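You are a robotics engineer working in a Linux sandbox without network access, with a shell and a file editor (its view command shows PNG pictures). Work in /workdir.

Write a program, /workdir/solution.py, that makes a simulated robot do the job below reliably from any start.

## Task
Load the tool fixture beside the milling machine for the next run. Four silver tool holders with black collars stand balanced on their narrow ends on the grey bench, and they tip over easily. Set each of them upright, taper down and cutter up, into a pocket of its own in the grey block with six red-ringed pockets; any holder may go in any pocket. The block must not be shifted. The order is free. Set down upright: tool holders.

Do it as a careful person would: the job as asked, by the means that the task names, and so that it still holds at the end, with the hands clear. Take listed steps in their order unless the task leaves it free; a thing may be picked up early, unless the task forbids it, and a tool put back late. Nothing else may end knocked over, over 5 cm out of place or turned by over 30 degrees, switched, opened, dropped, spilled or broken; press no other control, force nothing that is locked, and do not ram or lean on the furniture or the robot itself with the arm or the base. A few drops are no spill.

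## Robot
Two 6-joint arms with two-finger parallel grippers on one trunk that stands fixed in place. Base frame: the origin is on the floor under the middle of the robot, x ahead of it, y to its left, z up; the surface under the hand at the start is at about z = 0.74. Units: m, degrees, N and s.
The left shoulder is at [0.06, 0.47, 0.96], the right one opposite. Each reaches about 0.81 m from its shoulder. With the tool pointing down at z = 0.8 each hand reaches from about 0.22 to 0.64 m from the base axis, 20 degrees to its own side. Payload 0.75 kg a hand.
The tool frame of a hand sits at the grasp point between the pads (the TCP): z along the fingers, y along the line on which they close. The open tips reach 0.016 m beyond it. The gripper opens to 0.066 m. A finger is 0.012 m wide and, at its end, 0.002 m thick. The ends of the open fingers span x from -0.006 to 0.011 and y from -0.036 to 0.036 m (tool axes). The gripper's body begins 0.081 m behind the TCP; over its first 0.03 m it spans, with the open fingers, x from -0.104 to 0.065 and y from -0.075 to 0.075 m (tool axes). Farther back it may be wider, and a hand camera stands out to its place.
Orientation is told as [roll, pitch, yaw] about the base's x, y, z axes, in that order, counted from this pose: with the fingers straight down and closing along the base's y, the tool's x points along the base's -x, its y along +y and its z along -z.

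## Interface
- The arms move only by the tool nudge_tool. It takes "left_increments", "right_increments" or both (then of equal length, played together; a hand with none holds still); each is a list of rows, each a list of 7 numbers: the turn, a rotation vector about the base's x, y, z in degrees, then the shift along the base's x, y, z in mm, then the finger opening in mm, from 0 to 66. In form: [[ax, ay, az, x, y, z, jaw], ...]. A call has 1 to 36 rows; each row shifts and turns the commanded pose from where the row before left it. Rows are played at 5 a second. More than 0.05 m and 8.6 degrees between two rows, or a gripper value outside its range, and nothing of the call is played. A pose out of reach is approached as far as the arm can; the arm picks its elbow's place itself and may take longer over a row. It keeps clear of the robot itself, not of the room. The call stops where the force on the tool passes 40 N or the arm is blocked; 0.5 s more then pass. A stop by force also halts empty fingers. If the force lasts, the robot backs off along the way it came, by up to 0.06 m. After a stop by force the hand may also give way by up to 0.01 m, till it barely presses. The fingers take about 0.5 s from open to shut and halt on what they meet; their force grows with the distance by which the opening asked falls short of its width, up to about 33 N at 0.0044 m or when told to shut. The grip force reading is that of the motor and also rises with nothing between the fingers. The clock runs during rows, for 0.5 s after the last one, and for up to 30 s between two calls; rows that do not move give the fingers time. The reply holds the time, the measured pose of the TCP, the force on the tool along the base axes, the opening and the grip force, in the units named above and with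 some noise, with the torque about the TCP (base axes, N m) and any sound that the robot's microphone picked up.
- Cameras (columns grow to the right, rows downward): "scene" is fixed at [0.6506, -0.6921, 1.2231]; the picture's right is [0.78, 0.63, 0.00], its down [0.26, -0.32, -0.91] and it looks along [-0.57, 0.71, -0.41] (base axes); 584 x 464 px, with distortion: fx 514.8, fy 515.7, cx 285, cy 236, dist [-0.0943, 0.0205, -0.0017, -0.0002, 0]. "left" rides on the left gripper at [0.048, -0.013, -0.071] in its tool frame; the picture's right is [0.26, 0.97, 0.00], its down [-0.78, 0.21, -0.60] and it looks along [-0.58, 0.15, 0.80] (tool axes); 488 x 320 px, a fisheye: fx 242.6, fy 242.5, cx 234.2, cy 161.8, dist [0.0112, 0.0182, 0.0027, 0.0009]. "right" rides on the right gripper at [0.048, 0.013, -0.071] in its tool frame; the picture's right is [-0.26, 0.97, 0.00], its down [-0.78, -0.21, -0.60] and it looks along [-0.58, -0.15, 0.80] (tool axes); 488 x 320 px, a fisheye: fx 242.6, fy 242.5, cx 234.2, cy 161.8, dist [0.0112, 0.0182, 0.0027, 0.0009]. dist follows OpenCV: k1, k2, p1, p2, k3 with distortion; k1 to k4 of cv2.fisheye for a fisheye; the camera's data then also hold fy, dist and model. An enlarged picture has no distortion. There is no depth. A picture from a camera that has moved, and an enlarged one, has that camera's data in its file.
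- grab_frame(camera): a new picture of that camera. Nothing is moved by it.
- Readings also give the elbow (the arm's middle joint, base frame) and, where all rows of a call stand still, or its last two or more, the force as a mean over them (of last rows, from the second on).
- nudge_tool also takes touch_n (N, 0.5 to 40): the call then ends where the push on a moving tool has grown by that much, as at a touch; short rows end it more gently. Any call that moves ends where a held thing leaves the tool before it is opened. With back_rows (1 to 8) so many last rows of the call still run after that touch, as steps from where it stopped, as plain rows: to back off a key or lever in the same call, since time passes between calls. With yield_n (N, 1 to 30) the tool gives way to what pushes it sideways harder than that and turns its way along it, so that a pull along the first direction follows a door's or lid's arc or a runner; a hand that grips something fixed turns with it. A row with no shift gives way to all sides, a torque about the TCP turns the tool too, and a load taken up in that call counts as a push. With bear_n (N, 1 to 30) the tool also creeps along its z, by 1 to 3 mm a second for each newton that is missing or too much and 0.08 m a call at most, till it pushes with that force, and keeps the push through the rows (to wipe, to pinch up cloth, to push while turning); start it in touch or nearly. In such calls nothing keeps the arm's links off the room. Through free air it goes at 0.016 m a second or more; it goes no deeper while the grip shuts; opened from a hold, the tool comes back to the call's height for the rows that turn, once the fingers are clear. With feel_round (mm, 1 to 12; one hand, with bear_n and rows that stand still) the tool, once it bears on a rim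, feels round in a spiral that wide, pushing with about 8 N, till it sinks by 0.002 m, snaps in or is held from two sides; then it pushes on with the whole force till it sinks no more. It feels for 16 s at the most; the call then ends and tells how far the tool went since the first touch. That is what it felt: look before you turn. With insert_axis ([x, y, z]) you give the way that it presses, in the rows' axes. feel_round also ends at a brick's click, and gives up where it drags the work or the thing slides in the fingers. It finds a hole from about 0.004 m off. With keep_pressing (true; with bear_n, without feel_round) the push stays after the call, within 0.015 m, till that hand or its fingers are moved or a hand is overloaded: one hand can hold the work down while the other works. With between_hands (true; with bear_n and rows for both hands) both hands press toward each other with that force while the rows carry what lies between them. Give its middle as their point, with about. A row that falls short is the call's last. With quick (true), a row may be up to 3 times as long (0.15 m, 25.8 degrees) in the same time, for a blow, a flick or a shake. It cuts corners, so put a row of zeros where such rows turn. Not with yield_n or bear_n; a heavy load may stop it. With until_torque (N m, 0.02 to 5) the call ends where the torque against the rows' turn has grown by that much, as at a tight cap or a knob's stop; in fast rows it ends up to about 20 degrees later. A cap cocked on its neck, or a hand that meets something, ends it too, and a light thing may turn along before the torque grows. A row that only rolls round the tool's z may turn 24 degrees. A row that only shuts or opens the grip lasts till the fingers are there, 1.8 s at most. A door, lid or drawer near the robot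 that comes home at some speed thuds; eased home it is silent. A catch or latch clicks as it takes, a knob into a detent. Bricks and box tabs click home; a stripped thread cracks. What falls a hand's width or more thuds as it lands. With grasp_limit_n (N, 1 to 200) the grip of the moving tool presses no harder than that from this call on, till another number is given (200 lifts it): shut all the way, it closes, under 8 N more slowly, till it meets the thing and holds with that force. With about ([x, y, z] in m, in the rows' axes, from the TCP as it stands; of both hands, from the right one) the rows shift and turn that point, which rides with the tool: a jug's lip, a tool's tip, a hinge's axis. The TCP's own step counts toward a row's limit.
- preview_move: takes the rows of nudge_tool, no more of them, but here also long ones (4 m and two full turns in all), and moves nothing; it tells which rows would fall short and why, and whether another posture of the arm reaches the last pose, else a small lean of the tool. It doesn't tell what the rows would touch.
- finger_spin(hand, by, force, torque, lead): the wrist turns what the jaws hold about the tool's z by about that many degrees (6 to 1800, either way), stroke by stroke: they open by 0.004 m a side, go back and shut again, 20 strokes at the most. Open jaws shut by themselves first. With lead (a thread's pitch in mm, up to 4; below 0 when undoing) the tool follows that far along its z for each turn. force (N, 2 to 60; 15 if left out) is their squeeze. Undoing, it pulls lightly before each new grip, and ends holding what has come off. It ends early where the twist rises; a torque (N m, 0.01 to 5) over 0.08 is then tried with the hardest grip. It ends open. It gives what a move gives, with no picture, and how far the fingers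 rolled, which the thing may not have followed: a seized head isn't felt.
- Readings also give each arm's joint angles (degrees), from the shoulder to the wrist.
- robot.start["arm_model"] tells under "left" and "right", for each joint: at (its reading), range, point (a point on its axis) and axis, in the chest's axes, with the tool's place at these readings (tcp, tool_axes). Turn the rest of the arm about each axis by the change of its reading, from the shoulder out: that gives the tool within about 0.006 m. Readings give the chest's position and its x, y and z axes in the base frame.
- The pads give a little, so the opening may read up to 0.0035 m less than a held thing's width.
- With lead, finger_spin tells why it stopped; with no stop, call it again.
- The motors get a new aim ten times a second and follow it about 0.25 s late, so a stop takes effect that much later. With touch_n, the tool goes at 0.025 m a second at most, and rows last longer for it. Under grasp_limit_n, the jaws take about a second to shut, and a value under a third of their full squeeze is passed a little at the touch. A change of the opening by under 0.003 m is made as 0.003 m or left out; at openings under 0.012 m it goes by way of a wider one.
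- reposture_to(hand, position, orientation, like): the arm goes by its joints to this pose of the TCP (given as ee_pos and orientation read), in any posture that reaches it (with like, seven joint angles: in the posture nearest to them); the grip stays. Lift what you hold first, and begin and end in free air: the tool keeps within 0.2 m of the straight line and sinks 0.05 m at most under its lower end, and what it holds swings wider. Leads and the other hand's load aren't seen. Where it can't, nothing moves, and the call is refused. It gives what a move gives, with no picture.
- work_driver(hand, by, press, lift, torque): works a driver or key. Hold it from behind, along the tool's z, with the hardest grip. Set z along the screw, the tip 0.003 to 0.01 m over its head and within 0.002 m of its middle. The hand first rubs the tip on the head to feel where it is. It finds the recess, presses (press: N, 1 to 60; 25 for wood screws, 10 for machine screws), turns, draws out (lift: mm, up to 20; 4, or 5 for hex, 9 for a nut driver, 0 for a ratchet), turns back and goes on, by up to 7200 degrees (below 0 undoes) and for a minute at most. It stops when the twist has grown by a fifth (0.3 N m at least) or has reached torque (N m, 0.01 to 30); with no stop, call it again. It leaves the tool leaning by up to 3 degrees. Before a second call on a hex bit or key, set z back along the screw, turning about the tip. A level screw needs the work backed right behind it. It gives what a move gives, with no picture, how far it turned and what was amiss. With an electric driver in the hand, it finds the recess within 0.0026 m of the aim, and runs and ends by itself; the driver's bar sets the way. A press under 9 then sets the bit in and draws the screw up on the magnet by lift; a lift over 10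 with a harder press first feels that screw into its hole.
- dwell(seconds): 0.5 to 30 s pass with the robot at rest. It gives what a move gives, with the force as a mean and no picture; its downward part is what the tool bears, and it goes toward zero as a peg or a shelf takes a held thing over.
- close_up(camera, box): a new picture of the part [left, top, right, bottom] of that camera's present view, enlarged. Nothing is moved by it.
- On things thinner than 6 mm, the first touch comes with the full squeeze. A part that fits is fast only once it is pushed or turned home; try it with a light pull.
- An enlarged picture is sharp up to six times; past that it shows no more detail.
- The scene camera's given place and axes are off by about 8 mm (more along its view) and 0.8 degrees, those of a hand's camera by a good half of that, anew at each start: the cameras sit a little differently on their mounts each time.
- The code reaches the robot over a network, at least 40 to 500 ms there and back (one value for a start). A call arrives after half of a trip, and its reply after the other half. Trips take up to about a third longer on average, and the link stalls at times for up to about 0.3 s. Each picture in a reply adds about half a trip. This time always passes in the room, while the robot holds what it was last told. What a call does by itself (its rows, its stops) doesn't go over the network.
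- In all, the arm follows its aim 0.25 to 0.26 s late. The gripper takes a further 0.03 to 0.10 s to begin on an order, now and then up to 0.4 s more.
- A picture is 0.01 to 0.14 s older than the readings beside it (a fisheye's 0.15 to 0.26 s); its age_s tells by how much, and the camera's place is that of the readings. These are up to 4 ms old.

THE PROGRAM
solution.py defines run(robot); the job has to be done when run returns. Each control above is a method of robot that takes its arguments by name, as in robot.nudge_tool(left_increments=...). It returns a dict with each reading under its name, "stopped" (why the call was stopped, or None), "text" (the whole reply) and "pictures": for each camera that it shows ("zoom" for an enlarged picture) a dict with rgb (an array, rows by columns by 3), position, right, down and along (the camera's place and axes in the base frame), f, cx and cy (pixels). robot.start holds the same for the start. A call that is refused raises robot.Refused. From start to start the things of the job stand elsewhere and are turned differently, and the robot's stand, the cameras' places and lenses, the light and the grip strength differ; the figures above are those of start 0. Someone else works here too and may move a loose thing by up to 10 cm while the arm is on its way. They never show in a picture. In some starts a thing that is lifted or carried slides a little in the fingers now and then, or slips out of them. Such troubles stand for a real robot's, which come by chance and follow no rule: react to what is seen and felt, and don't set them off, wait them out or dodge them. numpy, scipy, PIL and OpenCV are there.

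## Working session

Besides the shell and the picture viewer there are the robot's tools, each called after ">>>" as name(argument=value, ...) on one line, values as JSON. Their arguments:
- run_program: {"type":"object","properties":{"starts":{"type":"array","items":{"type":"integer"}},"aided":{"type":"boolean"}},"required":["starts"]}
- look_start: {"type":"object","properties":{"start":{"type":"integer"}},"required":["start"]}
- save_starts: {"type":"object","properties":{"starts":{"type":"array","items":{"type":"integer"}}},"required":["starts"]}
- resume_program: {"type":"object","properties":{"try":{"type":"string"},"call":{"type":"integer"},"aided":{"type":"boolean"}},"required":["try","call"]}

Start 0 reads:
clock: 0.0
left_ee_pos: [0.33, 0.1283, 1.0056]
left_orientation: [0.6, 0.5, 0.0]
left_wrist_force: [0.0, -0.3, 0.4]
left_wrist_torque: [-0.03, -0.04, 0.01]
left_gripper_width: 0.0661
left_grasp_force: 0.0
left_joint angles: [51.7, 15.9, 0.0, 79.3, 0.1, 85.6, 51.6]
left_elbow: [0.1458, 0.3609, 1.232]
right_ee_pos: [0.3039, -0.182, 1.0995]
right_orientation: [-0.5, 0.3, 0.0]
right_wrist_force: [1.0, -1.0, -0.4]
right_wrist_torque: [0.0, -0.03, 0.01]
right_gripper_width: 0.0661
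right_grasp_force: 0.0
right_joint angles: [49.8, 4.5, 0.0, 77.0, -0.1, 99.2, 49.7]
right_elbow: [0.1128, -0.407, 1.254]
chest position: [-0.0002, -0.0001, 0.9601]
chest axes: [[1.0, -0.0002, 0.0], [0.0002, 1.0, 0.0], [0.0, 0.0, 1.0]]
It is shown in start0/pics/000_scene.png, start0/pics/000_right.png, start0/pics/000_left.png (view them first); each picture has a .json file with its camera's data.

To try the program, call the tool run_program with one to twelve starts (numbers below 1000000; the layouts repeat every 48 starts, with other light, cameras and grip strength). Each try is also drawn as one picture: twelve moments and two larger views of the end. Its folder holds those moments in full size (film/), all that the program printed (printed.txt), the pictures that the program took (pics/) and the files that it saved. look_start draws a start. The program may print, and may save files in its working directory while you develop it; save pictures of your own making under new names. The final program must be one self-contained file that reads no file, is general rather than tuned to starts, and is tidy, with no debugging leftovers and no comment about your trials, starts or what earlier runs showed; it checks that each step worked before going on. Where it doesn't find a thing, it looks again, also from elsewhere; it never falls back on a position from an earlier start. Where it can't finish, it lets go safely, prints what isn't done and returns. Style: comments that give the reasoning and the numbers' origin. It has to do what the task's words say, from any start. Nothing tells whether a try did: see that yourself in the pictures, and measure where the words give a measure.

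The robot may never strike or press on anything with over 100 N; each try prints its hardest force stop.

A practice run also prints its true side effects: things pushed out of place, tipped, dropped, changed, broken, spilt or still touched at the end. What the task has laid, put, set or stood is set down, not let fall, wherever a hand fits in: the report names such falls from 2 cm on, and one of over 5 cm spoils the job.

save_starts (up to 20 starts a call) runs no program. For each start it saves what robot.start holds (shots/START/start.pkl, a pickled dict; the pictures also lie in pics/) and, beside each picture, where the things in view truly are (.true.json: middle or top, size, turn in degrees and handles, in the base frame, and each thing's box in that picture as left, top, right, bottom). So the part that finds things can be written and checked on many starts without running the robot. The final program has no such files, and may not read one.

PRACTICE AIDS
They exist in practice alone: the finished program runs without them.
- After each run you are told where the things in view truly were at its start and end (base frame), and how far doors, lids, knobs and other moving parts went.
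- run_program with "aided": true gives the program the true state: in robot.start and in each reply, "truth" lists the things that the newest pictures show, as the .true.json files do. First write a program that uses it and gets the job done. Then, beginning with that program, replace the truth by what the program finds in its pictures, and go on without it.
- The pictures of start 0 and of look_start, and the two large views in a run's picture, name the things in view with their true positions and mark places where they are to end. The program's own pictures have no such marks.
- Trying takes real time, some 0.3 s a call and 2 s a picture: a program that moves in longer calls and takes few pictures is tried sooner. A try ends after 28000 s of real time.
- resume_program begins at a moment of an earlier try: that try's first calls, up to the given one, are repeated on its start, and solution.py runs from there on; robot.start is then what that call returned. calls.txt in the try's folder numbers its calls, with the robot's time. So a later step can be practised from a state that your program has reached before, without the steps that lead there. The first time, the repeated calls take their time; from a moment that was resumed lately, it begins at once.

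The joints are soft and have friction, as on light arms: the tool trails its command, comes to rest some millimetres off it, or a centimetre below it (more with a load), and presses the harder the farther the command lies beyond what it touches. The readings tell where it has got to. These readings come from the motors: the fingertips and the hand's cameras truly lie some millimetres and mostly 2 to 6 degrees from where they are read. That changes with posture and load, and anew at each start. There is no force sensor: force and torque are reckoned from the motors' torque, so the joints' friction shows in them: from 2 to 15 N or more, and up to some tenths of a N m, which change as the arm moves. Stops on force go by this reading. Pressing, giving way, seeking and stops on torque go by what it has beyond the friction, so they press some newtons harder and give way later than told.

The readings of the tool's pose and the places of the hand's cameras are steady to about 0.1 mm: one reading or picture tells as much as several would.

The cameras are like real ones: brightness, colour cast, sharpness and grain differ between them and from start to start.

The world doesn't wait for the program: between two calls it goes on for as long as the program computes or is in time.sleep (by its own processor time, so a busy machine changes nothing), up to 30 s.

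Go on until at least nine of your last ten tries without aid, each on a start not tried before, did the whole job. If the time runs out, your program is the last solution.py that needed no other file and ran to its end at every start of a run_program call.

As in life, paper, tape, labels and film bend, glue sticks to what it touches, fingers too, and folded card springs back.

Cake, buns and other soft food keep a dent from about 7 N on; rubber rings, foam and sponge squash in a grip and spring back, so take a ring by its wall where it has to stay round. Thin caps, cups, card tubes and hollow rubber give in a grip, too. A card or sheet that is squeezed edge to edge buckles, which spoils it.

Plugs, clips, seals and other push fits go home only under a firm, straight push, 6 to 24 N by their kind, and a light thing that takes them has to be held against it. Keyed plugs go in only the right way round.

```bash
cd /workdir; ls -laR . | head -50; for f in start0/pics/*.json; do echo $f; cat $f; echo; done; nproc; free -g; python3 -c "import cv2, scipy, numpy; print(cv2.__version__, scipy.__version__, numpy.__version__)"
```

```text
.:
total 16
drwxr-xr-x  4 agent agent 4096 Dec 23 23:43 .
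drwxr-xr-x 22 root  root  4096 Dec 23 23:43 ..
drwxr-xr-x  2 agent agent 4096 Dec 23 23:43 pics
drwxr-xr-x  3 agent agent 4096 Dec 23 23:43 start0

./pics:
total 8
drwxr-xr-x 2 agent agent 4096 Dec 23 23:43 .
drwxr-xr-x 4 agent agent 4096 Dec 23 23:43 ..

./start0:
total 12
drwxr-xr-x 3 agent agent 4096 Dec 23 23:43 .
drwxr-xr-x 4 agent agent 4096 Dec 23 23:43 ..
drwxr-xr-x 2 agent agent 4096 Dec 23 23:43 pics

./start0/pics:
total 880
drwxr-xr-x 2 agent agent   4096 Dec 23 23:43 .
drwxr-xr-x 3 agent agent   4096 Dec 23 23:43 ..
-rw-r--r-- 1 agent agent    272 Jan  1  1970 000_left.json
-rw-r--r-- 1 agent agent 233652 Jan  1  1970 000_left.png
-rw-r--r-- 1 agent agent    273 Jan  1  1970 000_right.json
-rw-r--r-- 1 agent agent 244782 Jan  1  1970 000_right.png
-rw-r--r-- 1 agent agent    276 Jan  1  1970 000_scene.json
-rw-r--r-- 1 agent agent 394234 Jan  1  1970 000_scene.png
start0/pics/000_left.json
{"position": [0.2833, 0.1144, 1.0774], "right": [-0.2544, 0.9671, 0.0112], "down": [0.7803, 0.1985, 0.593], "along": [0.5712, 0.1596, -0.8052], "f": 242.6, "cx": 234.2, "cy": 161.8, "fy": 242.5, "dist": [0.0112, 0.0182, 0.0027, 0.0009], "model": "fisheye", "age_s": 0.167}
start0/pics/000_right.json
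{"position": [0.2559, -0.1688, 1.1712], "right": [0.2563, 0.9666, -0.0095], "down": [0.778, -0.2005, 0.5954], "along": [0.5737, -0.16, -0.8034], "f": 242.6, "cx": 234.2, "cy": 161.8, "fy": 242.5, "dist": [0.0112, 0.0182, 0.0027, 0.0009], "model": "fisheye", "age_s": 0.222}
start0/pics/000_scene.json
{"position": [0.6506, -0.6921, 1.2231], "right": [0.779, 0.627, 0.0], "down": [0.2582, -0.3208, -0.9113], "along": [-0.5714, 0.7099, -0.4118], "f": 514.8, "cx": 285.0, "cy": 236.0, "fy": 515.7, "dist": [-0.0943, 0.0205, -0.0017, -0.0002, 0], "model": "radial", "age_s": 0.101}
2
               total        used        free      shared  buff/cache   available
Mem:               3           0           3           0           0           3
Swap:              0           0           0
4.12.0 1.16.1 2.3.5
```

View /workdir/start0/pics/000_scene.png

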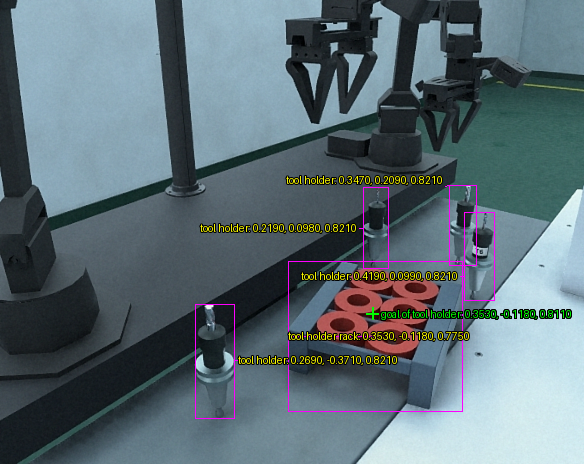

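View /workdir/start0/pics/000_right.png

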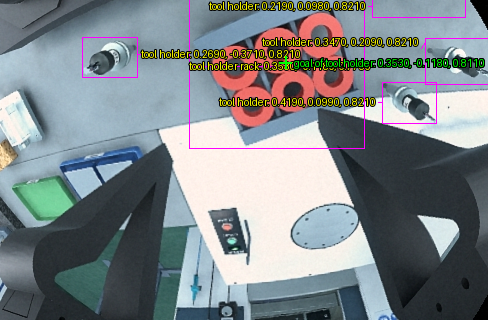

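View /workdir/start0/pics/000_left.png

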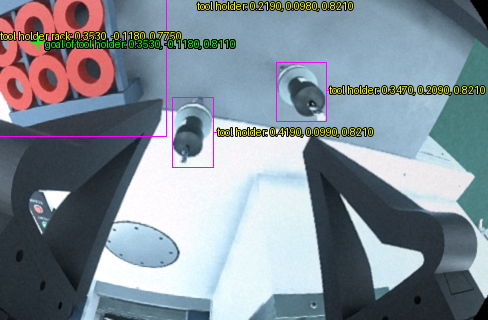

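>>> save_starts(starts=[0,1,2,3,4,5,6,7,8,9,10,11,12,13,14,15,16,17,18,19])

```text
shots/0: start.pkl, pics/000_scene.true.json, pics/000_right.true.json, pics/000_left.true.json
shots/1: start.pkl, pics/000_scene.true.json, pics/000_right.true.json, pics/000_left.true.json
shots/2: start.pkl, pics/000_scene.true.json, pics/000_right.true.json, pics/000_left.true.json
shots/3: start.pkl, pics/000_scene.true.json, pics/000_right.true.json, pics/000_left.true.json
shots/4: start.pkl, pics/000_scene.true.json, pics/000_right.true.json, pics/000_left.true.json
shots/5: start.pkl, pics/000_scene.true.json, pics/000_right.true.json, pics/000_left.true.json
shots/6: start.pkl, pics/000_scene.true.json, pics/000_right.true.json, pics/000_left.true.json
shots/7: start.pkl, pics/000_scene.true.json, pics/000_right.true.json, pics/000_left.true.json
shots/8: start.pkl, pics/000_scene.true.json, pics/000_right.true.json, pics/000_left.true.json
shots/9: start.pkl, pics/000_scene.true.json, pics/000_right.true.json, pics/000_left.true.json
shots/10: start.pkl, pics/000_scene.true.json, pics/000_right.true.json, pics/000_left.true.json
shots/11: start.pkl, pics/000_scene.true.json, pics/000_right.true.json, pics/000_left.true.json
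shots/12: start.pkl, pics/000_scene.true.json, pics/000_right.true.json, pics/000_left.true.json
shots/13: start.pkl, pics/000_scene.true.json, pics/000_right.true.json, pics/000_left.true.json
shots/14: start.pkl, pics/000_scene.true.json, pics/000_right.true.json, pics/000_left.true.json
shots/15: start.pkl, pics/000_scene.true.json, pics/000_right.true.json, pics/000_left.true.json
shots/16: start.pkl, pics/000_scene.true.json, pics/000_right.true.json, pics/000_left.true.json
shots/17: start.pkl, pics/000_scene.true.json, pics/000_right.true.json, pics/000_left.true.json
shots/18: start.pkl, pics/000_scene.true.json, pics/000_right.true.json, pics/000_left.true.json
shots/19: start.pkl, pics/000_scene.true.json, pics/000_right.true.json, pics/000_left.true.json
```

```bash
cd /workdir; ls -R shots/0; cat shots/0/pics/*.true.json; python3 -c "
import pickle, pprint
d=pickle.load(open('shots/0/start.pkl','rb'))
for k,v in d.items():
    if k=='pictures':
        for c,p in v.items():
            print(c,{a:(b if a!='rgb' else (b.shape,b.dtype)) for a,b in p.items()})
    else:
        print(k); pprint.pprint(v,width=200)
"
```

```text
shots/0:
pics
start.pkl

shots/0/pics:
000_left.json
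000_left.png
000_left.true.json
000_right.json
000_right.png
000_right.true.json
000_scene.json
000_scene.png
000_scene.true.json
{"time_s": 0.0, "things": [{"name": "tool holder", "centre": [0.419, 0.099, 0.821], "size": [0.046, 0.046, 0.162], "yaw": 9.0, "tilt": 0, "foot_top_z": [0.74, 0.902], "box": [172, 97, 213, 167]}, {"name": "tool holder rack", "centre": [0.353, -0.118, 0.775], "size": [0.2, 0.22, 0.07], "yaw": 14.0, "tilt": 0, "foot_top_z": [0.74, 0.81], "box": [-53, -61, 166, 136]}, {"name": "tool holder", "centre": [0.269, -0.371, 0.821], "size": [0.046, 0.046, 0.162], "yaw": 172.0, "tilt": 0, "foot_top_z": [0.74, 0.902]}, {"name": "tool holder", "centre": [0.219, 0.098, 0.821], "size": [0.046, 0.046, 0.162], "yaw": -167.0, "tilt": 0, "foot_top_z": [0.74, 0.902], "box": [197, -85, 249, -27]}, {"name": "tool holder", "centre": [0.347, 0.209, 0.821], "size": [0.046, 0.046, 0.162], "yaw": -126.0, "tilt": 0, "foot_top_z": [0.74, 0.902], "box": [276, 62, 326, 121]}]}{"time_s": 0.0, "things": [{"name": "tool holder", "centre": [0.419, 0.099, 0.821], "size": [0.046, 0.046, 0.162], "yaw": 9.0, "tilt": 0, "foot_top_z": [0.74, 0.902], "box": [382, 82, 436, 123]}, {"name": "tool holder rack", "centre": [0.353, -0.118, 0.775], "size": [0.2, 0.22, 0.07], "yaw": 14.0, "tilt": 0, "foot_top_z": [0.74, 0.81], "box": [189, -19, 364, 148]}, {"name": "tool holder", "centre": [0.269, -0.371, 0.821], "size": [0.046, 0.046, 0.162], "yaw": 172.0, "tilt": 0, "foot_top_z": [0.74, 0.902], "box": [82, 37, 137, 77]}, {"name": "tool holder", "centre": [0.219, 0.098, 0.821], "size": [0.046, 0.046, 0.162], "yaw": -167.0, "tilt": 0, "foot_top_z": [0.74, 0.902], "box": [372, -52, 465, 17]}, {"name": "tool holder", "centre": [0.347, 0.209, 0.821], "size": [0.046, 0.046, 0.162], "yaw": -126.0, "tilt":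 0, "foot_top_z": [0.74, 0.902], "box": [425, 38, 494, 84]}]}{"time_s": 0.0, "things": [{"name": "tool holder", "centre": [0.419, 0.099, 0.821], "size": [0.046, 0.046, 0.162], "yaw": 9.0, "tilt": 0, "foot_top_z": [0.74, 0.902], "box": [464, 212, 494, 300]}, {"name": "tool holder rack", "centre": [0.353, -0.118, 0.775], "size": [0.2, 0.22, 0.07], "yaw": 14.0, "tilt": 0, "foot_top_z": [0.74, 0.81], "box": [288, 261, 462, 411]}, {"name": "tool holder", "centre": [0.269, -0.371, 0.821], "size": [0.046, 0.046, 0.162], "yaw": 172.0, "tilt": 0, "foot_top_z": [0.74, 0.902], "box": [195, 304, 234, 418]}, {"name": "tool holder", "centre": [0.219, 0.098, 0.821], "size": [0.046, 0.046, 0.162], "yaw": -167.0, "tilt": 0, "foot_top_z": [0.74, 0.902], "box": [363, 187, 388, 268]}, {"name": "tool holder", "centre": [0.347, 0.209, 0.821], "size": [0.046, 0.046, 0.162], "yaw": -126.0, "tilt": 0, "foot_top_z": [0.74, 0.902], "box": [449, 185, 476, 265]}]}stopped
None
text
('clock: 0.0\n'
 'left_ee_pos: [0.33, 0.1283, 1.0056]\n'
 'left_orientation: [0.6, 0.5, 0.0]\n'
 'left_wrist_force: [0.0, -0.3, 0.4]\n'
 'left_wrist_torque: [-0.03, -0.04, 0.01]\n'
 'left_gripper_width: 0.0661\n'
 'left_grasp_force: 0.0\n'
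 'left_joint angles: [51.7, 15.9, 0.0, 79.3, 0.1, 85.6, 51.6]\n'
 'left_elbow: [0.1458, 0.3609, 1.232]\n'
 'right_ee_pos: [0.3039, -0.182, 1.0995]\n'
 'right_orientation: [-0.5, 0.3, 0.0]\n'
 'right_wrist_force: [1.0, -1.0, -0.4]\n'
 'right_wrist_torque: [0.0, -0.03, 0.01]\n'
 'right_gripper_width: 0.0661\n'
 'right_grasp_force: 0.0\n'
 'right_joint angles: [49.8, 4.5, 0.0, 77.0, -0.1, 99.2, 49.7]\n'
 'right_elbow: [0.1128, -0.407, 1.254]\n'
 'chest position: [-0.0002, -0.0001, 0.9601]\n'
 'chest axes: [[1.0, -0.0002, 0.0], [0.0002, 1.0, 0.0], [0.0, 0.0, 1.0]]')
clock
0.0
left_ee_pos
[0.33, 0.1283, 1.0056]
left_orientation
[0.6, 0.5, 0.0]
left_wrist_force
[0.0, -0.3, 0.4]
left_wrist_torque
[-0.03, -0.04, 0.01]
left_gripper_width
0.0661
left_grasp_force
0.0
left_joint angles
[51.7, 15.9, 0.0, 79.3, 0.1, 85.6, 51.6]
left_elbow
[0.1458, 0.3609, 1.232]
right_ee_pos
[0.3039, -0.182, 1.0995]
right_orientation
[-0.5, 0.3, 0.0]
right_wrist_force
[1.0, -1.0, -0.4]
right_wrist_torque
[0.0, -0.03, 0.01]
right_gripper_width
0.0661
right_grasp_force
0.0
right_joint angles
[49.8, 4.5, 0.0, 77.0, -0.1, 99.2, 49.7]
right_elbow
[0.1128, -0.407, 1.254]
chest position
[-0.0002, -0.0001, 0.9601]
chest axes
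[[1.0, -0.0002, 0.0], [0.0002, 1.0, 0.0], [0.0, 0.0, 1.0]]
scene {'position': array([ 0.6506, -0.6921,  1.2231]), 'right': array([0.779, 0.627, 0.   ]), 'down': array([ 0.2582, -0.3208, -0.9113]), 'along': array([-0.5714,  0.7099, -0.4118]), 'f': 514.8, 'cx': 285.0, 'cy': 236.0, 'fy': 515.7, 'dist': array([-0.0943,  0.0205, -0.0017, -0.0002,  0.    ]), 'model': 'radial', 'age_s': 0.101, 'rgb': ((464, 584, 3), dtype('uint8'))}
right {'position': array([ 0.2559, -0.1688,  1.1712]), 'right': array([ 0.2563,  0.9666, -0.0095]), 'down': array([ 0.778 , -0.2005,  0.5954]), 'along': array([ 0.5737, -0.16  , -0.8034]), 'f': 242.6, 'cx': 234.2, 'cy': 161.8, 'fy': 242.5, 'dist': array([0.0112, 0.0182, 0.0027, 0.0009]), 'model': 'fisheye', 'age_s': 0.222, 'rgb': ((320, 488, 3), dtype('uint8'))}
left {'position': array([0.2833, 0.1144, 1.0774]), 'right': array([-0.2544,  0.9671,  0.0112]), 'down': array([0.7803, 0.1985, 0.593 ]), 'along': array([ 0.5712,  0.1596, -0.8052]), 'f': 242.6, 'cx': 234.2, 'cy': 161.8, 'fy': 242.5, 'dist': array([0.0112, 0.0182, 0.0027, 0.0009]), 'model': 'fisheye', 'age_s': 0.167, 'rgb': ((320, 488, 3), dtype('uint8'))}
arm_model
{'left': {'at': [51.65, 15.86, 0.0, 79.29, 0.06, 85.64, 51.58],
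          'axis': [[0.0, 0.0, -1.0], [0.7843, 0.6204, 0.0], [0.0, 0.0, 0.0], [0.7843, 0.6204, 0.0], [-0.6179, 0.7811, 0.0899], [0.7842, 0.6205, -0.001], [0.0094, -0.0103, 0.9999]],
          'point': [[0.06, 0.47, -0.048], [0.06, 0.47, 0.0], [0.06, 0.47, 0.0], [0.1464, 0.3608, 0.2723], [0.27, 0.2045, 0.2543], [0.3318, 0.1264, 0.2453], [0.3308, 0.1275, 0.1406]],
          'range': [[-175.0, 175.0], [-104.0, 70.0], [0.0, 0.0], [2.0, 178.0], [-175.0, 175.0], [-105.0, 126.0], [-175.0, 175.0]],
          'slides': [False, False, False, False, False, False, False],
          'tcp': [0.33, 0.1285, 0.0456],
          'tool_axes': [[-1.0, 0.0003, 0.0086], [0.0004, 0.9999, 0.0103], [-0.0086, 0.0103, -0.9999]]},
 'right': {'at': [49.79, 4.47, 0.0, 76.96, -0.06, 99.16, 49.69],
           'axis': [[0.0, 0.0, 1.0], [-0.7637, 0.6456, 0.0], [0.0, 0.0, 0.0], [-0.7637, 0.6456, 0.0], [0.6384, 0.7551, 0.1491], [-0.7636, 0.6457, -0.0011], [-0.0057, -0.0084, -0.9999]],
           'point': [[0.06, -0.47, -0.0481], [0.06, -0.47, 0.0], [0.06, -0.47, 0.0], [0.1134, -0.4068, 0.2945], [0.2411, -0.2558, 0.3243], [0.3049, -0.1803, 0.3392], [0.3043, -0.1812, 0.2345]],
           'range': [[-175.0, 175.0], [-104.0, 70.0], [0.0, 0.0], [2.0, 178.0], [-175.0, 175.0], [-105.0, 126.0], [-175.0, 175.0]],
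           'slides': [False, False, False, False, False, False, False],
           'tcp': [0.3039, -0.182, 0.1395],
           'tool_axes': [[-1.0, -0.0007, 0.0049], [-0.0008, 1.0, -0.0084], [-0.0049, -0.0084, -1.0]]}}
```

>>> save_starts(starts=[20,21,22,23,24,25,26,27,28,29,30,31,32,33,34,35])

```text
shots/20: start.pkl, pics/000_scene.true.json, pics/000_right.true.json, pics/000_left.true.json
shots/21: start.pkl, pics/000_scene.true.json, pics/000_right.true.json, pics/000_left.true.json
shots/22: start.pkl, pics/000_scene.true.json, pics/000_right.true.json, pics/000_left.true.json
shots/23: start.pkl, pics/000_scene.true.json, pics/000_right.true.json, pics/000_left.true.json
shots/24: start.pkl, pics/000_scene.true.json, pics/000_right.true.json, pics/000_left.true.json
shots/25: start.pkl, pics/000_scene.true.json, pics/000_right.true.json, pics/000_left.true.json
shots/26: start.pkl, pics/000_scene.true.json, pics/000_right.true.json, pics/000_left.true.json
shots/27: start.pkl, pics/000_scene.true.json, pics/000_right.true.json, pics/000_left.true.json
shots/28: start.pkl, pics/000_scene.true.json, pics/000_right.true.json, pics/000_left.true.json
shots/29: start.pkl, pics/000_scene.true.json, pics/000_right.true.json, pics/000_left.true.json
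shots/30: start.pkl, pics/000_scene.true.json, pics/000_right.true.json, pics/000_left.true.json
shots/31: start.pkl, pics/000_scene.true.json, pics/000_right.true.json, pics/000_left.true.json
shots/32: start.pkl, pics/000_scene.true.json, pics/000_right.true.json, pics/000_left.true.json
shots/33: start.pkl, pics/000_scene.true.json, pics/000_right.true.json, pics/000_left.true.json
shots/34: start.pkl, pics/000_scene.true.json, pics/000_right.true.json, pics/000_left.true.json
shots/35: start.pkl, pics/000_scene.true.json, pics/000_right.true.json, pics/000_left.true.json
```

```bash
cd /workdir; mkdir -p dev; cat > dev/common.py <<'E'
import pickle, json, numpy as np, cv2
def load(s):
    d=pickle.load(open(f'/workdir/shots/{s}/start.pkl','rb'))
    t={c:json.load(open(f'/workdir/shots/{s}/pics/000_{c}.true.json'))['things'] for c in ('scene','left','right')}
    return d,t
E
cd dev; python3 -c "
from common import *
for s in range(36):
    d,t=load(s)
    p=d['pictures']['scene']
    print(s,'cam',p['position'],p['along'],p['f'],p['rgb'].shape,d['pictures']['left']['rgb'].shape,d['pictures']['left']['f'],d['pictures']['left']['model'],'L',d['left_ee_pos'],d['left_orientation'],'R',d['right_ee_pos'],d['chest position'])
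    for x in t['scene']: print('     ',x['name'],x['centre'],x['size'],x['yaw'],x['foot_top_z'],x.get('box'))
ims=[load(s)[0]['pictures']['scene']['rgb'] for s in range(36)]
for k in range(3):
    rows=[np.hstack([cv2.resize(i,(584,464)) for i in ims[k*12+r*3:k*12+r*3+3]]) for r in range(4)]
    cv2.imwrite(f'm{k}.png',np.vstack(rows)[...,::-1])
"
```

```text
0 cam [ 0.6506 -0.6921  1.2231] [-0.5714  0.7099 -0.4118] 514.8 (464, 584, 3) (320, 488, 3) 242.6 fisheye L [0.33, 0.1283, 1.0056] [0.6, 0.5, 0.0] R [0.3039, -0.182, 1.0995] [-0.0002, -0.0001, 0.9601]
      tool holder [0.419, 0.099, 0.821] [0.046, 0.046, 0.162] 9.0 [0.74, 0.902] [464, 212, 494, 300]
      tool holder rack [0.353, -0.118, 0.775] [0.2, 0.22, 0.07] 14.0 [0.74, 0.81] [288, 261, 462, 411]
      tool holder [0.269, -0.371, 0.821] [0.046, 0.046, 0.162] 172.0 [0.74, 0.902] [195, 304, 234, 418]
      tool holder [0.219, 0.098, 0.821] [0.046, 0.046, 0.162] -167.0 [0.74, 0.902] [363, 187, 388, 268]
      tool holder [0.347, 0.209, 0.821] [0.046, 0.046, 0.162] -126.0 [0.74, 0.902] [449, 185, 476, 265]
1 cam [ 0.2663 -0.8692  1.2812] [ 0.0027  0.8882 -0.4595] 550.9 (464, 584, 3) (320, 488, 3) 242.6 fisheye L [0.3456, 0.0776, 1.0054] [0.5, 0.4, 0.0] R [0.319, -0.154, 1.044] [-0.0, -0.0001, 0.9602]
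      tool holder [0.327, 0.058, 0.821] [0.046, 0.046, 0.162] -178.0 [0.74, 0.902] [300, 180, 325, 251]
      tool holder rack [0.363, -0.139, 0.775] [0.2, 0.22, 0.07] 172.0 [0.74, 0.81] [266, 246, 411, 371]
      tool holder [0.295, -0.405, 0.821] [0.046, 0.046, 0.162] -102.0 [0.74, 0.902] [282, 345, 323, 457]
      tool holder [0.252, 0.053, 0.821] [0.046, 0.046, 0.162] 96.0 [0.74, 0.902] [260, 181, 284, 262]
      tool holder [0.287, 0.226, 0.821] [0.046, 0.046, 0.162] -116.0 [0.74, 0.902] [279, 149, 301, 221]
2 cam [ 0.8181 -0.4909  1.3608] [-0.5957  0.5795 -0.5562] 481.9 (464, 584, 3) (320, 488, 3) 242.6 fisheye L [0.3317, 0.7128, 1.0453] [-1.4, 1.7, 0.1] R [0.3211, -0.1488, 1.0355] [-0.0002, -0.0001, 0.96]
      tool holder [0.451, 0.216, 0.821] [0.046, 0.046, 0.162] 0.0 [0.74, 0.902] [397, 213, 423, 284]
      tool holder rack [0.38, -0.13, 0.775] [0.2, 0.22, 0.07] 0.0 [0.74, 0.81] [161, 267, 343, 427]
      tool holder [0.403, -0.282, 0.821] [0.046, 0.046, 0.162] 166.0 [0.74, 0.902] [164, 334, 199, 416]
      tool holder [0.226, 0.032, 0.821] [0.046, 0.046, 0.162] -6.0 [0.74, 0.902] [251, 204, 274, 270]
      tool holder [0.367, 0.13, 0.821] [0.046, 0.046, 0.162] -147.0 [0.74, 0.902] [337, 212, 361, 283]
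3 cam [ 0.9147 -0.5843  1.0906] [-0.8034  0.5653 -0.187 ] 527.6 (464, 584, 3) (320, 488, 3) 242.6 fisheye L [0.3184, 0.1557, 1.0436] [0.5, 0.4, -0.1] R [0.3958, -0.4706, 1.0387] [0.0, 0.0002, 0.9598]
      tool holder [0.385, 0.095, 0.821] [0.046, 0.046, 0.162] -36.0 [0.74, 0.902] [416, 256, 446, 352]
      tool holder rack [0.305, -0.154, 0.775] [0.2, 0.22, 0.07] 14.0 [0.74, 0.81] [180, 298, 375, 420]
      tool holder [0.341, -0.34, 0.821] [0.046, 0.046, 0.162] -119.0 [0.74, 0.902] [151, 291, 191, 417]
      tool holder [0.225, 0.11, 0.821] [0.046, 0.046, 0.162] 154.0 [0.74, 0.902] [357, 239, 382, 323]
      tool holder [0.343, 0.296, 0.821] [0.046, 0.046, 0.162] -117.0 [0.74, 0.902] [468, 239, 494, 322]
      aluminium blank [0.6, -0.503, 0.758] [0.1, 0.125, 0.028] -90.0 [0.744, 0.772] NoneTraceback (most recent call last):
  File "<string>", line 7, in <module>
    for x in t['scene']: print('     ',x['name'],x['centre'],x['size'],x['yaw'],x['foot_top_z'],x.get('box'))
                                                             ~^^^^^^^^
KeyError: 'size'
```

View /workdir/dev/m0.png

```text
The path /workdir/dev/m0.png does not exist. Please provide a valid path.
```

```bash
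cd /workdir/dev; python3 -c "
from common import *
others=set()
for s in range(36):
    d,t=load(s)
    p=d['pictures']['scene']
    print(s,'cam',p['position'].round(2),'L',np.round(d['left_ee_pos'],2),'R',np.round(d['right_ee_pos'],2))
    print('    ',' '.join((('R' if 'rack' in x['name'] else 'h')+str(x['centre'][:2])+(str(x['yaw']) if 'rack' in x['name'] else '')+('' if x.get('box') else '!')) for x in t['scene'] if 'tool holder' in x['name']), set((tuple(x['size']),tuple(x['foot_top_z'])) for x in t['scene'] if 'tool holder' in x['name'])-{((0.046, 0.046, 0.162),(0.74,0.902)),((0.2,0.22,0.07),(0.74,0.81))})
    for c in t:
      for x in t[c]:
        if 'tool holder' not in x['name']: others.add((s,json.dumps({k:v for k,v in x.items() if k!='box'})))
for o in sorted(others)[:30]: print(o)
ims=[load(s)[0]['pictures']['scene']['rgb'] for s in range(36)]
for k in range(3):
    rows=[np.hstack([cv2.resize(i,(584,464)) for i in ims[k*12+r*3:k*12+r*3+3]]) for r in range(4)]
    cv2.imwrite(f'm{k}.png',np.vstack(rows)[...,::-1])
"
```

```text
0 cam [ 0.65 -0.69  1.22] L [0.33 0.13 1.01] R [ 0.3  -0.18  1.1 ]
     h[0.419, 0.099] R[0.353, -0.118]14.0 h[0.269, -0.371] h[0.219, 0.098] h[0.347, 0.209] set()
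1 cam [ 0.27 -0.87  1.28] L [0.35 0.08 1.01] R [ 0.32 -0.15  1.04]
     h[0.327, 0.058] R[0.363, -0.139]172.0 h[0.295, -0.405] h[0.252, 0.053] h[0.287, 0.226] set()
2 cam [ 0.82 -0.49  1.36] L [0.33 0.71 1.05] R [ 0.32 -0.15  1.04]
     h[0.451, 0.216] R[0.38, -0.13]0.0 h[0.403, -0.282] h[0.226, 0.032] h[0.367, 0.13] set()
3 cam [ 0.91 -0.58  1.09] L [0.32 0.16 1.04] R [ 0.4  -0.47  1.04]
     h[0.385, 0.095] R[0.305, -0.154]14.0 h[0.341, -0.34] h[0.225, 0.11] h[0.343, 0.296] set()
4 cam [ 1.19 -0.73  1.27] L [0.27 0.1  1.06] R [ 0.33 -0.13  1.05]
     h[0.46, 0.108] R[0.346, -0.156]97.0 h[0.512, -0.274] h[0.411, 0.016] h[0.442, 0.273] set()
5 cam [ 0.79 -1.01  1.16] L [0.31 0.17 1.1 ] R [ 0.33 -0.13  1.04]
     h[0.369, 0.129] R[0.316, -0.115]-4.0 h[0.322, -0.325] h[0.247, 0.172] h[0.382, 0.268] set()
6 cam [ 1.26 -0.69  1.2 ] L [0.28 0.07 1.05] R [ 0.36 -0.2   1.01]
     h[0.418, 0.069] R[0.366, -0.16]-112.0 h[0.465, -0.38] h[0.244, 0.117] h[0.333, 0.213] set()
7 cam [-0.27  0.5   1.09] L [0.35 0.07 1.  ] R [ 0.32 -0.15  1.01]
     h[0.457, 0.137] R[0.387, -0.144]86.0 h[0.423, -0.366] h[0.419, 0.065] h[0.237, 0.119] set()
8 cam [ 0.38 -1.14  1.43] L [0.33 0.12 1.03] R [ 0.38 -0.18  1.01]
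     h[0.446, 0.106] R[0.368, -0.155]45.0 h[0.394, -0.363] h[0.278, 0.208] h[0.477, 0.267] set()
9 cam [ 0.67 -0.82  1.26] L [0.35 0.03 1.  ] R [ 0.39 -0.36  1.1 ]
     h[0.394, 0.06] R[0.408, -0.203]95.0 h[0.288, -0.435] h[0.281, 0.0] h[0.267, 0.135] set()
10 cam [ 0.63 -0.72  1.16] L [0.32 0.15 1.05] R [ 0.34 -0.1   1.03]
     h[0.447, 0.21] R[0.386, -0.106]-73.0 h[0.347, -0.3] h[0.245, 0.177] h[0.321, 0.096] set()
11 cam [ 0.69 -0.7   1.29] L [0.36 0.22 1.03] R [ 0.28 -0.06  1.06]
     h[0.44, 0.193] R[0.3, -0.055]-177.0 h[0.435, -0.367] h[0.279, 0.211] h[0.447, 0.284] set()
12 cam [ 0.02 -0.94  1.11] L [0.35 0.02 1.  ] R [ 0.39 -0.4   1.05]
     h[0.437, 0.086] R[0.381, -0.265]77.0 h[0.422, -0.446] h[0.233, -0.056] h[0.254, 0.11] set()
13 cam [0.5  0.68 1.15] L [0.28 0.09 1.07] R [ 0.29 -0.2   1.11]
     h[0.467, 0.104] R[0.366, -0.16]-29.0 h[0.37, -0.402] h[0.386, 0.047] h[0.312, 0.187] set()
14 cam [-0.23  0.55  1.24] L [0.31 0.17 1.06] R [ 0.32 -0.14  1.01]
     h[0.461, 0.112] R[0.385, -0.103]172.0 h[0.315, -0.296] h[0.255, 0.109] h[0.336, 0.265] set()
15 cam [-0.28  0.52  1.19] L [0.37 0.19 1.01] R [ 0.32 -0.16  1.04]
     h[0.462, 0.111] R[0.401, -0.138]175.0 h[0.324, -0.323] h[0.235, 0.17] h[0.452, 0.234] set()
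16 cam [ 0.72 -0.66  1.16] L [0.34 0.1  1.01] R [ 0.31 -0.18  1.11]
     h[0.365, 0.022] R[0.305, -0.161]-9.0 h[0.33, -0.336] h[0.26, 0.149] h[0.355, 0.097] set()
17 cam [0.13 0.7  1.18] L [0.33 0.14 1.01] R [ 0.31 -0.16  1.07]
     h[0.432, 0.094] R[0.383, -0.149]-7.0 h[0.41, -0.342] h[0.307, 0.094] h[0.378, 0.233] set()
18 cam [ 0.35 -0.88  1.28] L [0.38 0.18 1.01] R [ 0.33 -0.14  1.01]
     h[0.402, 0.248] R[0.307, -0.102]15.0 h[0.395, -0.417] h[0.26, 0.09] h[0.224, 0.19] set()
19 cam [ 0.7  -0.7   1.27] L [0.28 0.06 1.05] R [ 0.31 -0.18  1.11]
     h[0.43, -0.027] R[0.43, -0.18]0.0 h[0.473, -0.343] h[0.278, -0.01] h[0.463, 0.155] set()
20 cam [ 0.95 -0.52  1.29] L [0.29 0.02 1.04] R [ 0.33 -0.26  1.1 ]
     h[0.333, -0.006] R[0.352, -0.279]65.0 h[0.413, -0.471] h[0.262, 0.107] h[0.39, 0.194] set()
21 cam [0.24 0.71 1.23] L [0.26 0.12 1.07] R [ 0.27 -0.1   1.07]
     h[0.382, 0.207] R[0.345, -0.11]-8.0 h[0.408, -0.308] h[0.285, 0.088] h[0.47, 0.221] set()
22 cam [-0.24  0.45  1.19] L [0.33 0.13 1.01] R [ 0.34 -0.1   1.01]
     h[0.38, 0.162] R[0.44, -0.015]-4.0 h[0.42, -0.29] h[0.281, 0.012] h[0.451, 0.199] set()
23 cam [ 0.28 -0.83  1.24] L [0.33 0.14 1.01] R [ 0.33 -0.12  1.01]
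     h[0.499, 0.169] R[0.394, -0.174]-103.0 h[0.385, -0.363] h[0.413, 0.049] h[0.353, 0.23] set()
24 cam [ 0.25 -1.3   1.34] L [0.35 0.04 1.  ] R [ 0.43 -0.36  1.04]
     h[0.37, 0.034] R[0.39, -0.274]-143.0 h[0.431, -0.497] h[0.269, 0.091] h[0.413, 0.255] set()
25 cam [ 0.86 -0.5   1.24] L [0.34 0.1  1.05] R [ 0.3  -0.19  1.11]
     h[0.371, 0.091] R[0.347, -0.204]-7.0 h[0.275, -0.391] h[0.234, 0.127] h[0.373, 0.204] set()
26 cam [ 0.15 -0.9   1.2 ] L [0.35 0.07 1.  ] R [ 0.39 -0.25  1.03]
     h[0.455, 0.073] R[0.341, -0.143]-64.0 h[0.407, -0.401] h[0.299, 0.058] h[0.292, 0.174] set()
27 cam [-0.27  0.48  1.25] L [0.31 0.17 1.05] R [ 0.33 -0.12  1.01]
     h[0.396, 0.093] R[0.387, -0.118]152.0 h[0.521, -0.319] h[0.278, 0.17] h[0.467, 0.186] set()
28 cam [ 0.76 -0.75  1.14] L [0.33 0.12 1.01] R [ 0.36 -0.22  1.03]
     h[0.473, 0.076] R[0.442, -0.158]-169.0 h[0.457, -0.395] h[0.299, 0.048] h[0.404, 0.152] set()
29 cam [ 1.23 -0.31  1.27] L [0.35 0.69 0.99] R [ 0.32 -0.16  1.06]
     h[0.522, 0.202] R[0.456, -0.242]98.0 h[0.445, -0.441] h[0.336, 0.053] h[0.339, 0.216] set()
30 cam [ 0.32 -0.89  1.23] L [0.27 0.1  1.07] R [ 0.31 -0.18  1.09]
     h[0.424, 0.111] R[0.369, -0.122]174.0 h[0.409, -0.418] h[0.274, 0.038] h[0.41, 0.219] set()
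31 cam [ 0.84 -0.66  1.18] L [0.31 0.16 1.04] R [ 0.27 -0.09  1.06]
     h[0.406, 0.112] R[0.327, -0.125]-20.0 h[0.41, -0.409] h[0.286, 0.09] h[0.362, 0.301] set()
32 cam [0.34 0.77 1.21] L [0.33 0.12 1.01] R [ 0.3  -0.18  1.08]
     h[0.489, 0.018] R[0.396, -0.205]-122.0 h[0.424, -0.438] h[0.323, 0.076] h[0.472, 0.3] set()
33 cam [ 0.96 -0.29  1.26] L [0.32 0.15 1.07] R [ 0.34 -0.1   1.01]
     h[0.412, 0.207] R[0.287, -0.11]-179.0 h[0.291, -0.348] h[0.286, 0.158] h[0.258, 0.281] set()
34 cam [0.42 0.69 1.22] L [0.34 0.08 1.  ] R [ 0.3  -0.18  1.1 ]
     h[0.451, 0.04] R[0.385, -0.15]-73.0 h[0.396, -0.352] h[0.361, 0.128] h[0.232, 0.176] set()
35 cam [ 1.33 -0.31  1.27] L [0.31 0.17 1.07] R [ 0.27 -0.11  1.08]
     h[0.352, 0.063] R[0.36, -0.106]-86.0 h[0.36, -0.311] h[0.336, 0.168] h[0.305, 0.271] set()
(3, '{"name": "aluminium blank", "centre": [0.6, -0.503, 0.758], "size": [0.1, 0.125, 0.028], "yaw": -90.0, "tilt": 0, "foot_top_z": [0.744, 0.772]}')
(3, '{"name": "aluminium blank", "centre": [0.6, -0.615, 0.758], "size": [0.1, 0.125, 0.028], "yaw": -89.0, "tilt": 0, "foot_top_z": [0.744, 0.772]}')
(3, '{"name": "fixture pallet", "centre": [0.37, -0.73, 0.774], "size": [0.114, 0.134, 0.069], "yaw": -90.0, "tilt": 0, "foot_top_z": [0.74, 0.809]}')
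(3, '{"name": "parts tray", "centre": [0.6, -0.56, 0.751], "size": [0.25, 0.16, 0.022], "yaw": -90.0, "tilt": 0, "foot_top_z": [0.74, 0.762]}')
(3, '{"name": "vice jaw", "centre": [0.404, -0.73, 0.806], "moves": "slides", "axis": [-1.0, 0.0, 0.0], "now": 0.0, "shut_open": [0.0, 0.008]}')
(3, '{"name": "vice screw", "centre": [0.428, -0.73, 0.789], "handles": [[0.428, -0.73, 0.789]], "moves": "turns", "axis": [-1.0, 0.0, 0.0], "pivot": [0.425, -0.73, 0.789], "now": -0.0, "shut_open": [0.0, -720.0]}')
(6, '{"name": "aluminium blank", "centre": [0.6, -0.503, 0.758], "size": [0.1, 0.125, 0.028], "yaw": -90.0, "tilt": 0, "foot_top_z": [0.744, 0.772]}')
(8, '{"name": "aluminium blank", "centre": [0.6, -0.453, 0.758], "size": [0.1, 0.125, 0.028], "yaw": -91.0, "tilt": 0, "foot_top_z": [0.744, 0.772]}')
(9, '{"name": "aluminium blank", "centre": [0.55, -0.553, 0.758], "size": [0.1, 0.125, 0.028], "yaw": -91.0, "tilt": 0, "foot_top_z": [0.744, 0.772]}')
(12, '{"name": "aluminium blank", "centre": [0.6, -0.553, 0.758], "size": [0.1, 0.125, 0.028], "yaw": -91.0, "tilt": 0, "foot_top_z": [0.744, 0.772]}')
(12, '{"name": "aluminium blank", "centre": [0.6, -0.665, 0.758], "size": [0.1, 0.125, 0.028], "yaw": -89.0, "tilt": 0, "foot_top_z": [0.744, 0.772]}')
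(12, '{"name": "parts tray", "centre": [0.6, -0.61, 0.751], "size": [0.25, 0.16, 0.022], "yaw": -90.0, "tilt": 0, "foot_top_z": [0.74, 0.762]}')
(24, '{"name": "aluminium blank", "centre": [0.6, -0.553, 0.758], "size": [0.1, 0.125, 0.028], "yaw": -91.0, "tilt": 0, "foot_top_z": [0.744, 0.772]}')
(24, '{"name": "aluminium blank", "centre": [0.6, -0.665, 0.758], "size": [0.1, 0.125, 0.028], "yaw": -89.0, "tilt": 0, "foot_top_z": [0.744, 0.772]}')
(24, '{"name": "parts tray", "centre": [0.6, -0.61, 0.751], "size": [0.25, 0.16, 0.022], "yaw": -90.0, "tilt": 0, "foot_top_z": [0.74, 0.762]}')
```

View /workdir/dev/m0.png

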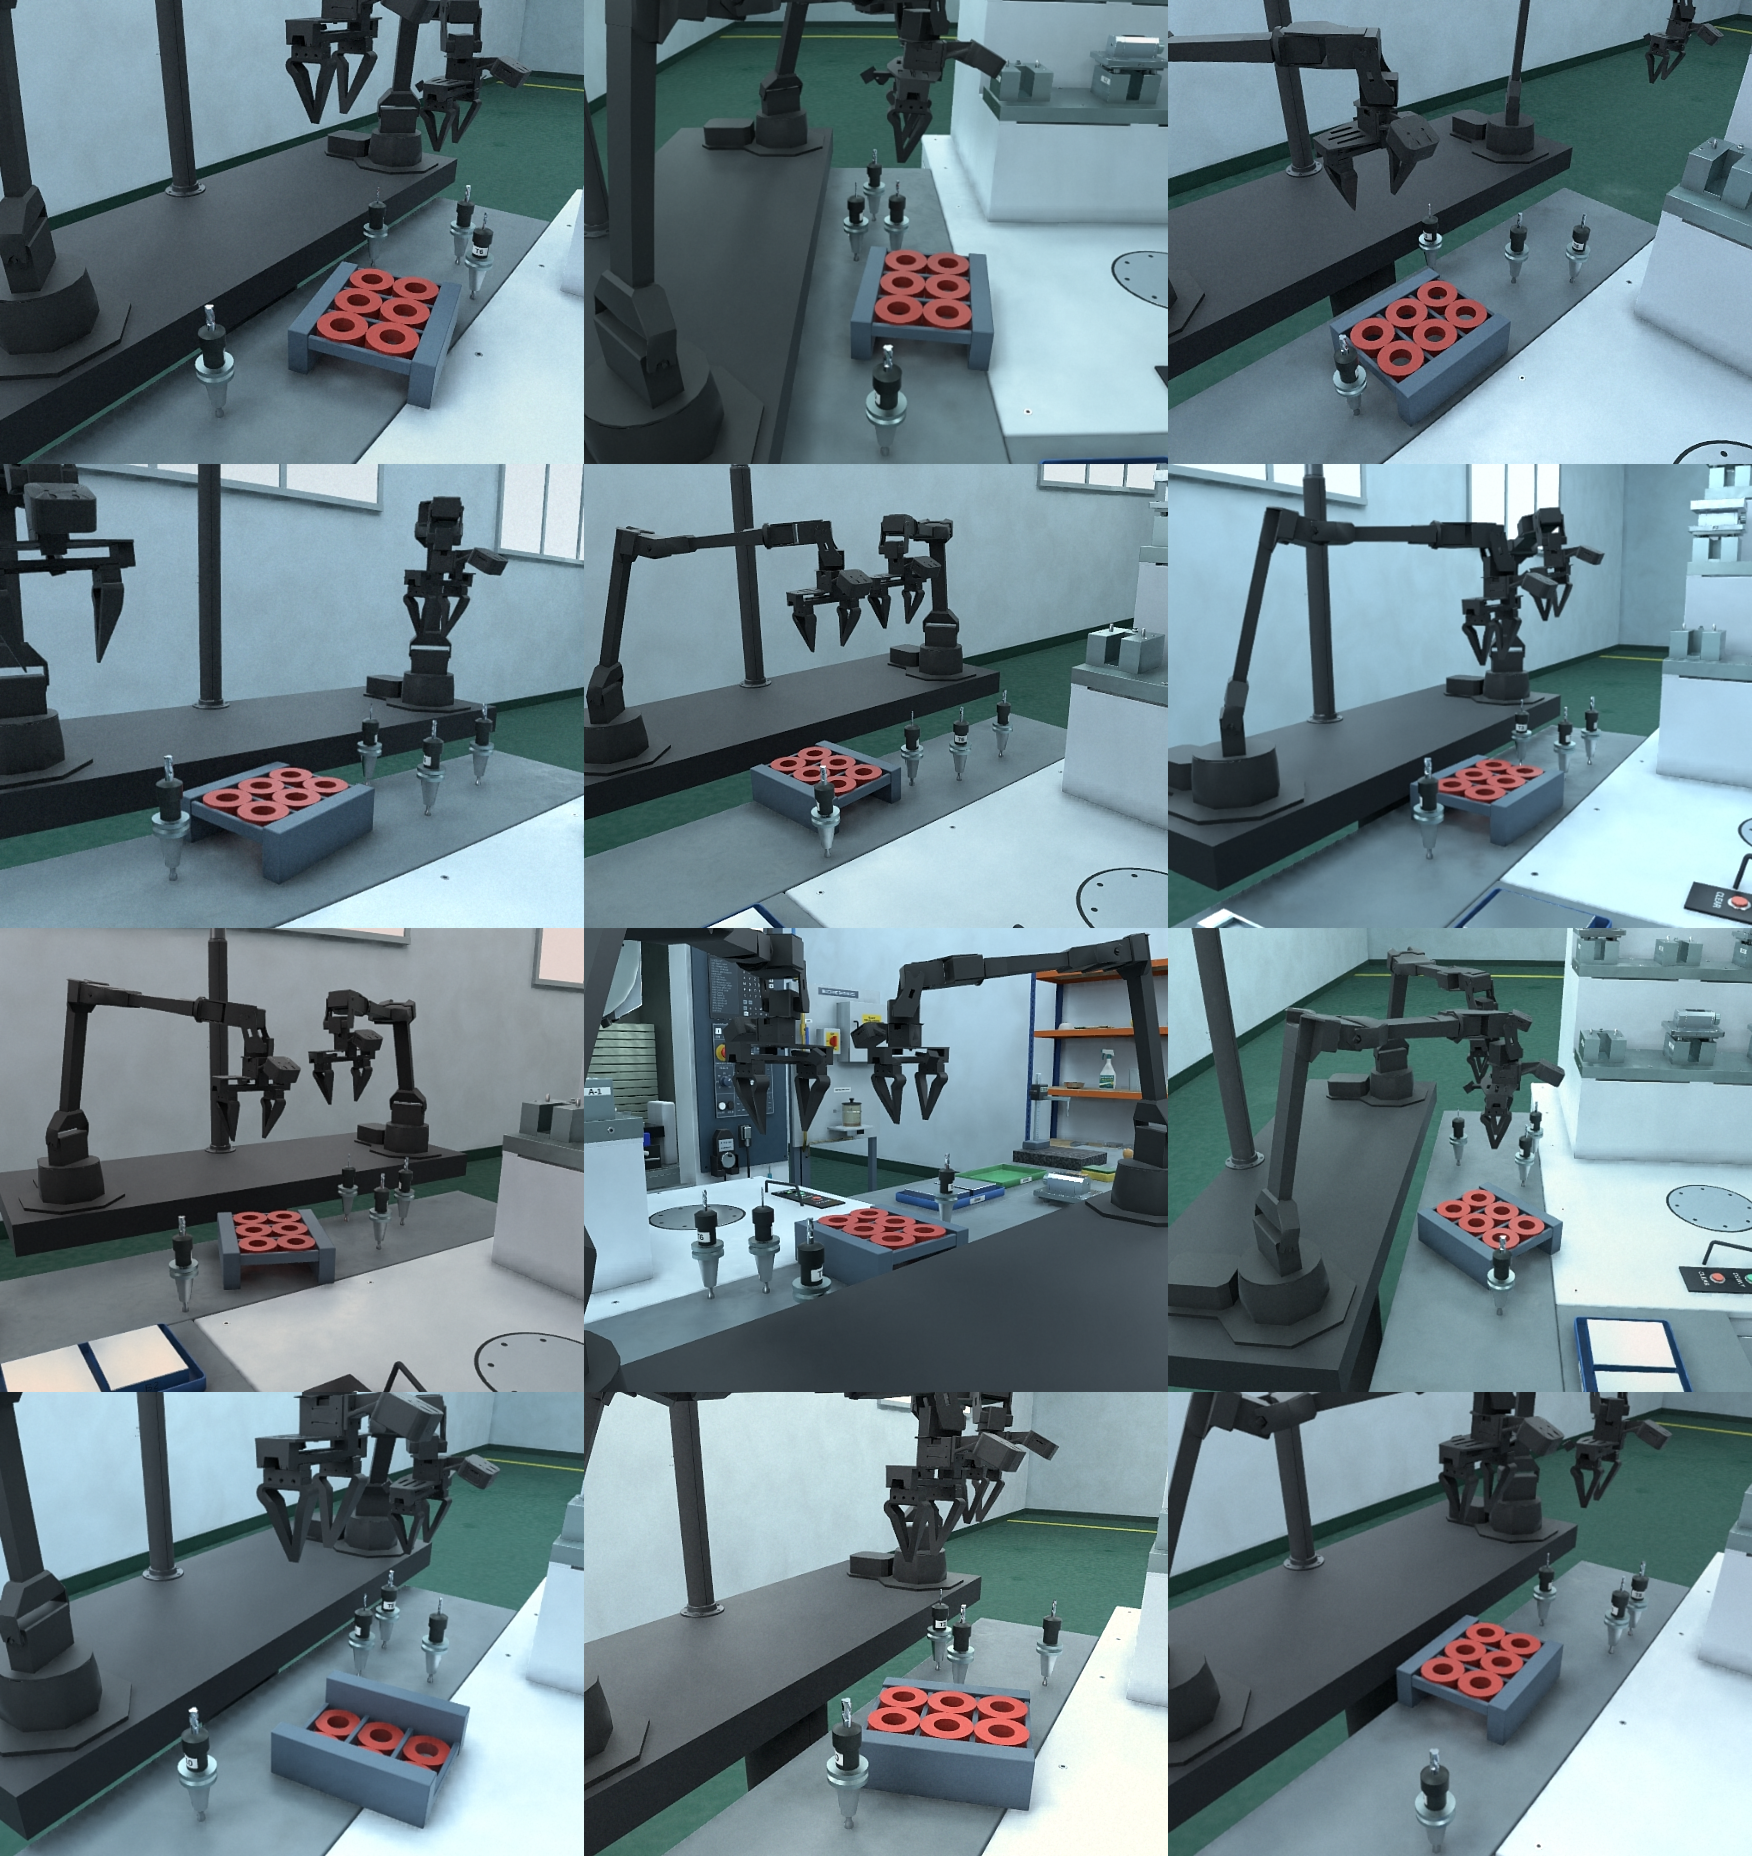

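```bash
cd /workdir/dev; python3 -c "
from common import *
for s in range(36):
    d,t=load(s)
    for x in t['scene']:
        if 'tool holder' in x['name'] and (x['tilt']!=0 or set(x)-{'name','centre','size','yaw','tilt','foot_top_z','box'}): print(s,x)
d,t=load(9)
im=np.vstack([cv2.resize(d['pictures'][c]['rgb'],(976,640),interpolation=cv2.INTER_CUBIC) for c in ('left','right')])
cv2.imwrite('a.png',im[...,::-1])
"
```

```text
9 {'name': 'tool holder rack', 'centre': [0.408, -0.203, 0.775], 'size': [0.2, 0.22, 0.07], 'yaw': 95.0, 'tilt': 180, 'foot_top_z': [0.74, 0.81], 'box': [270, 278, 471, 438]}
```

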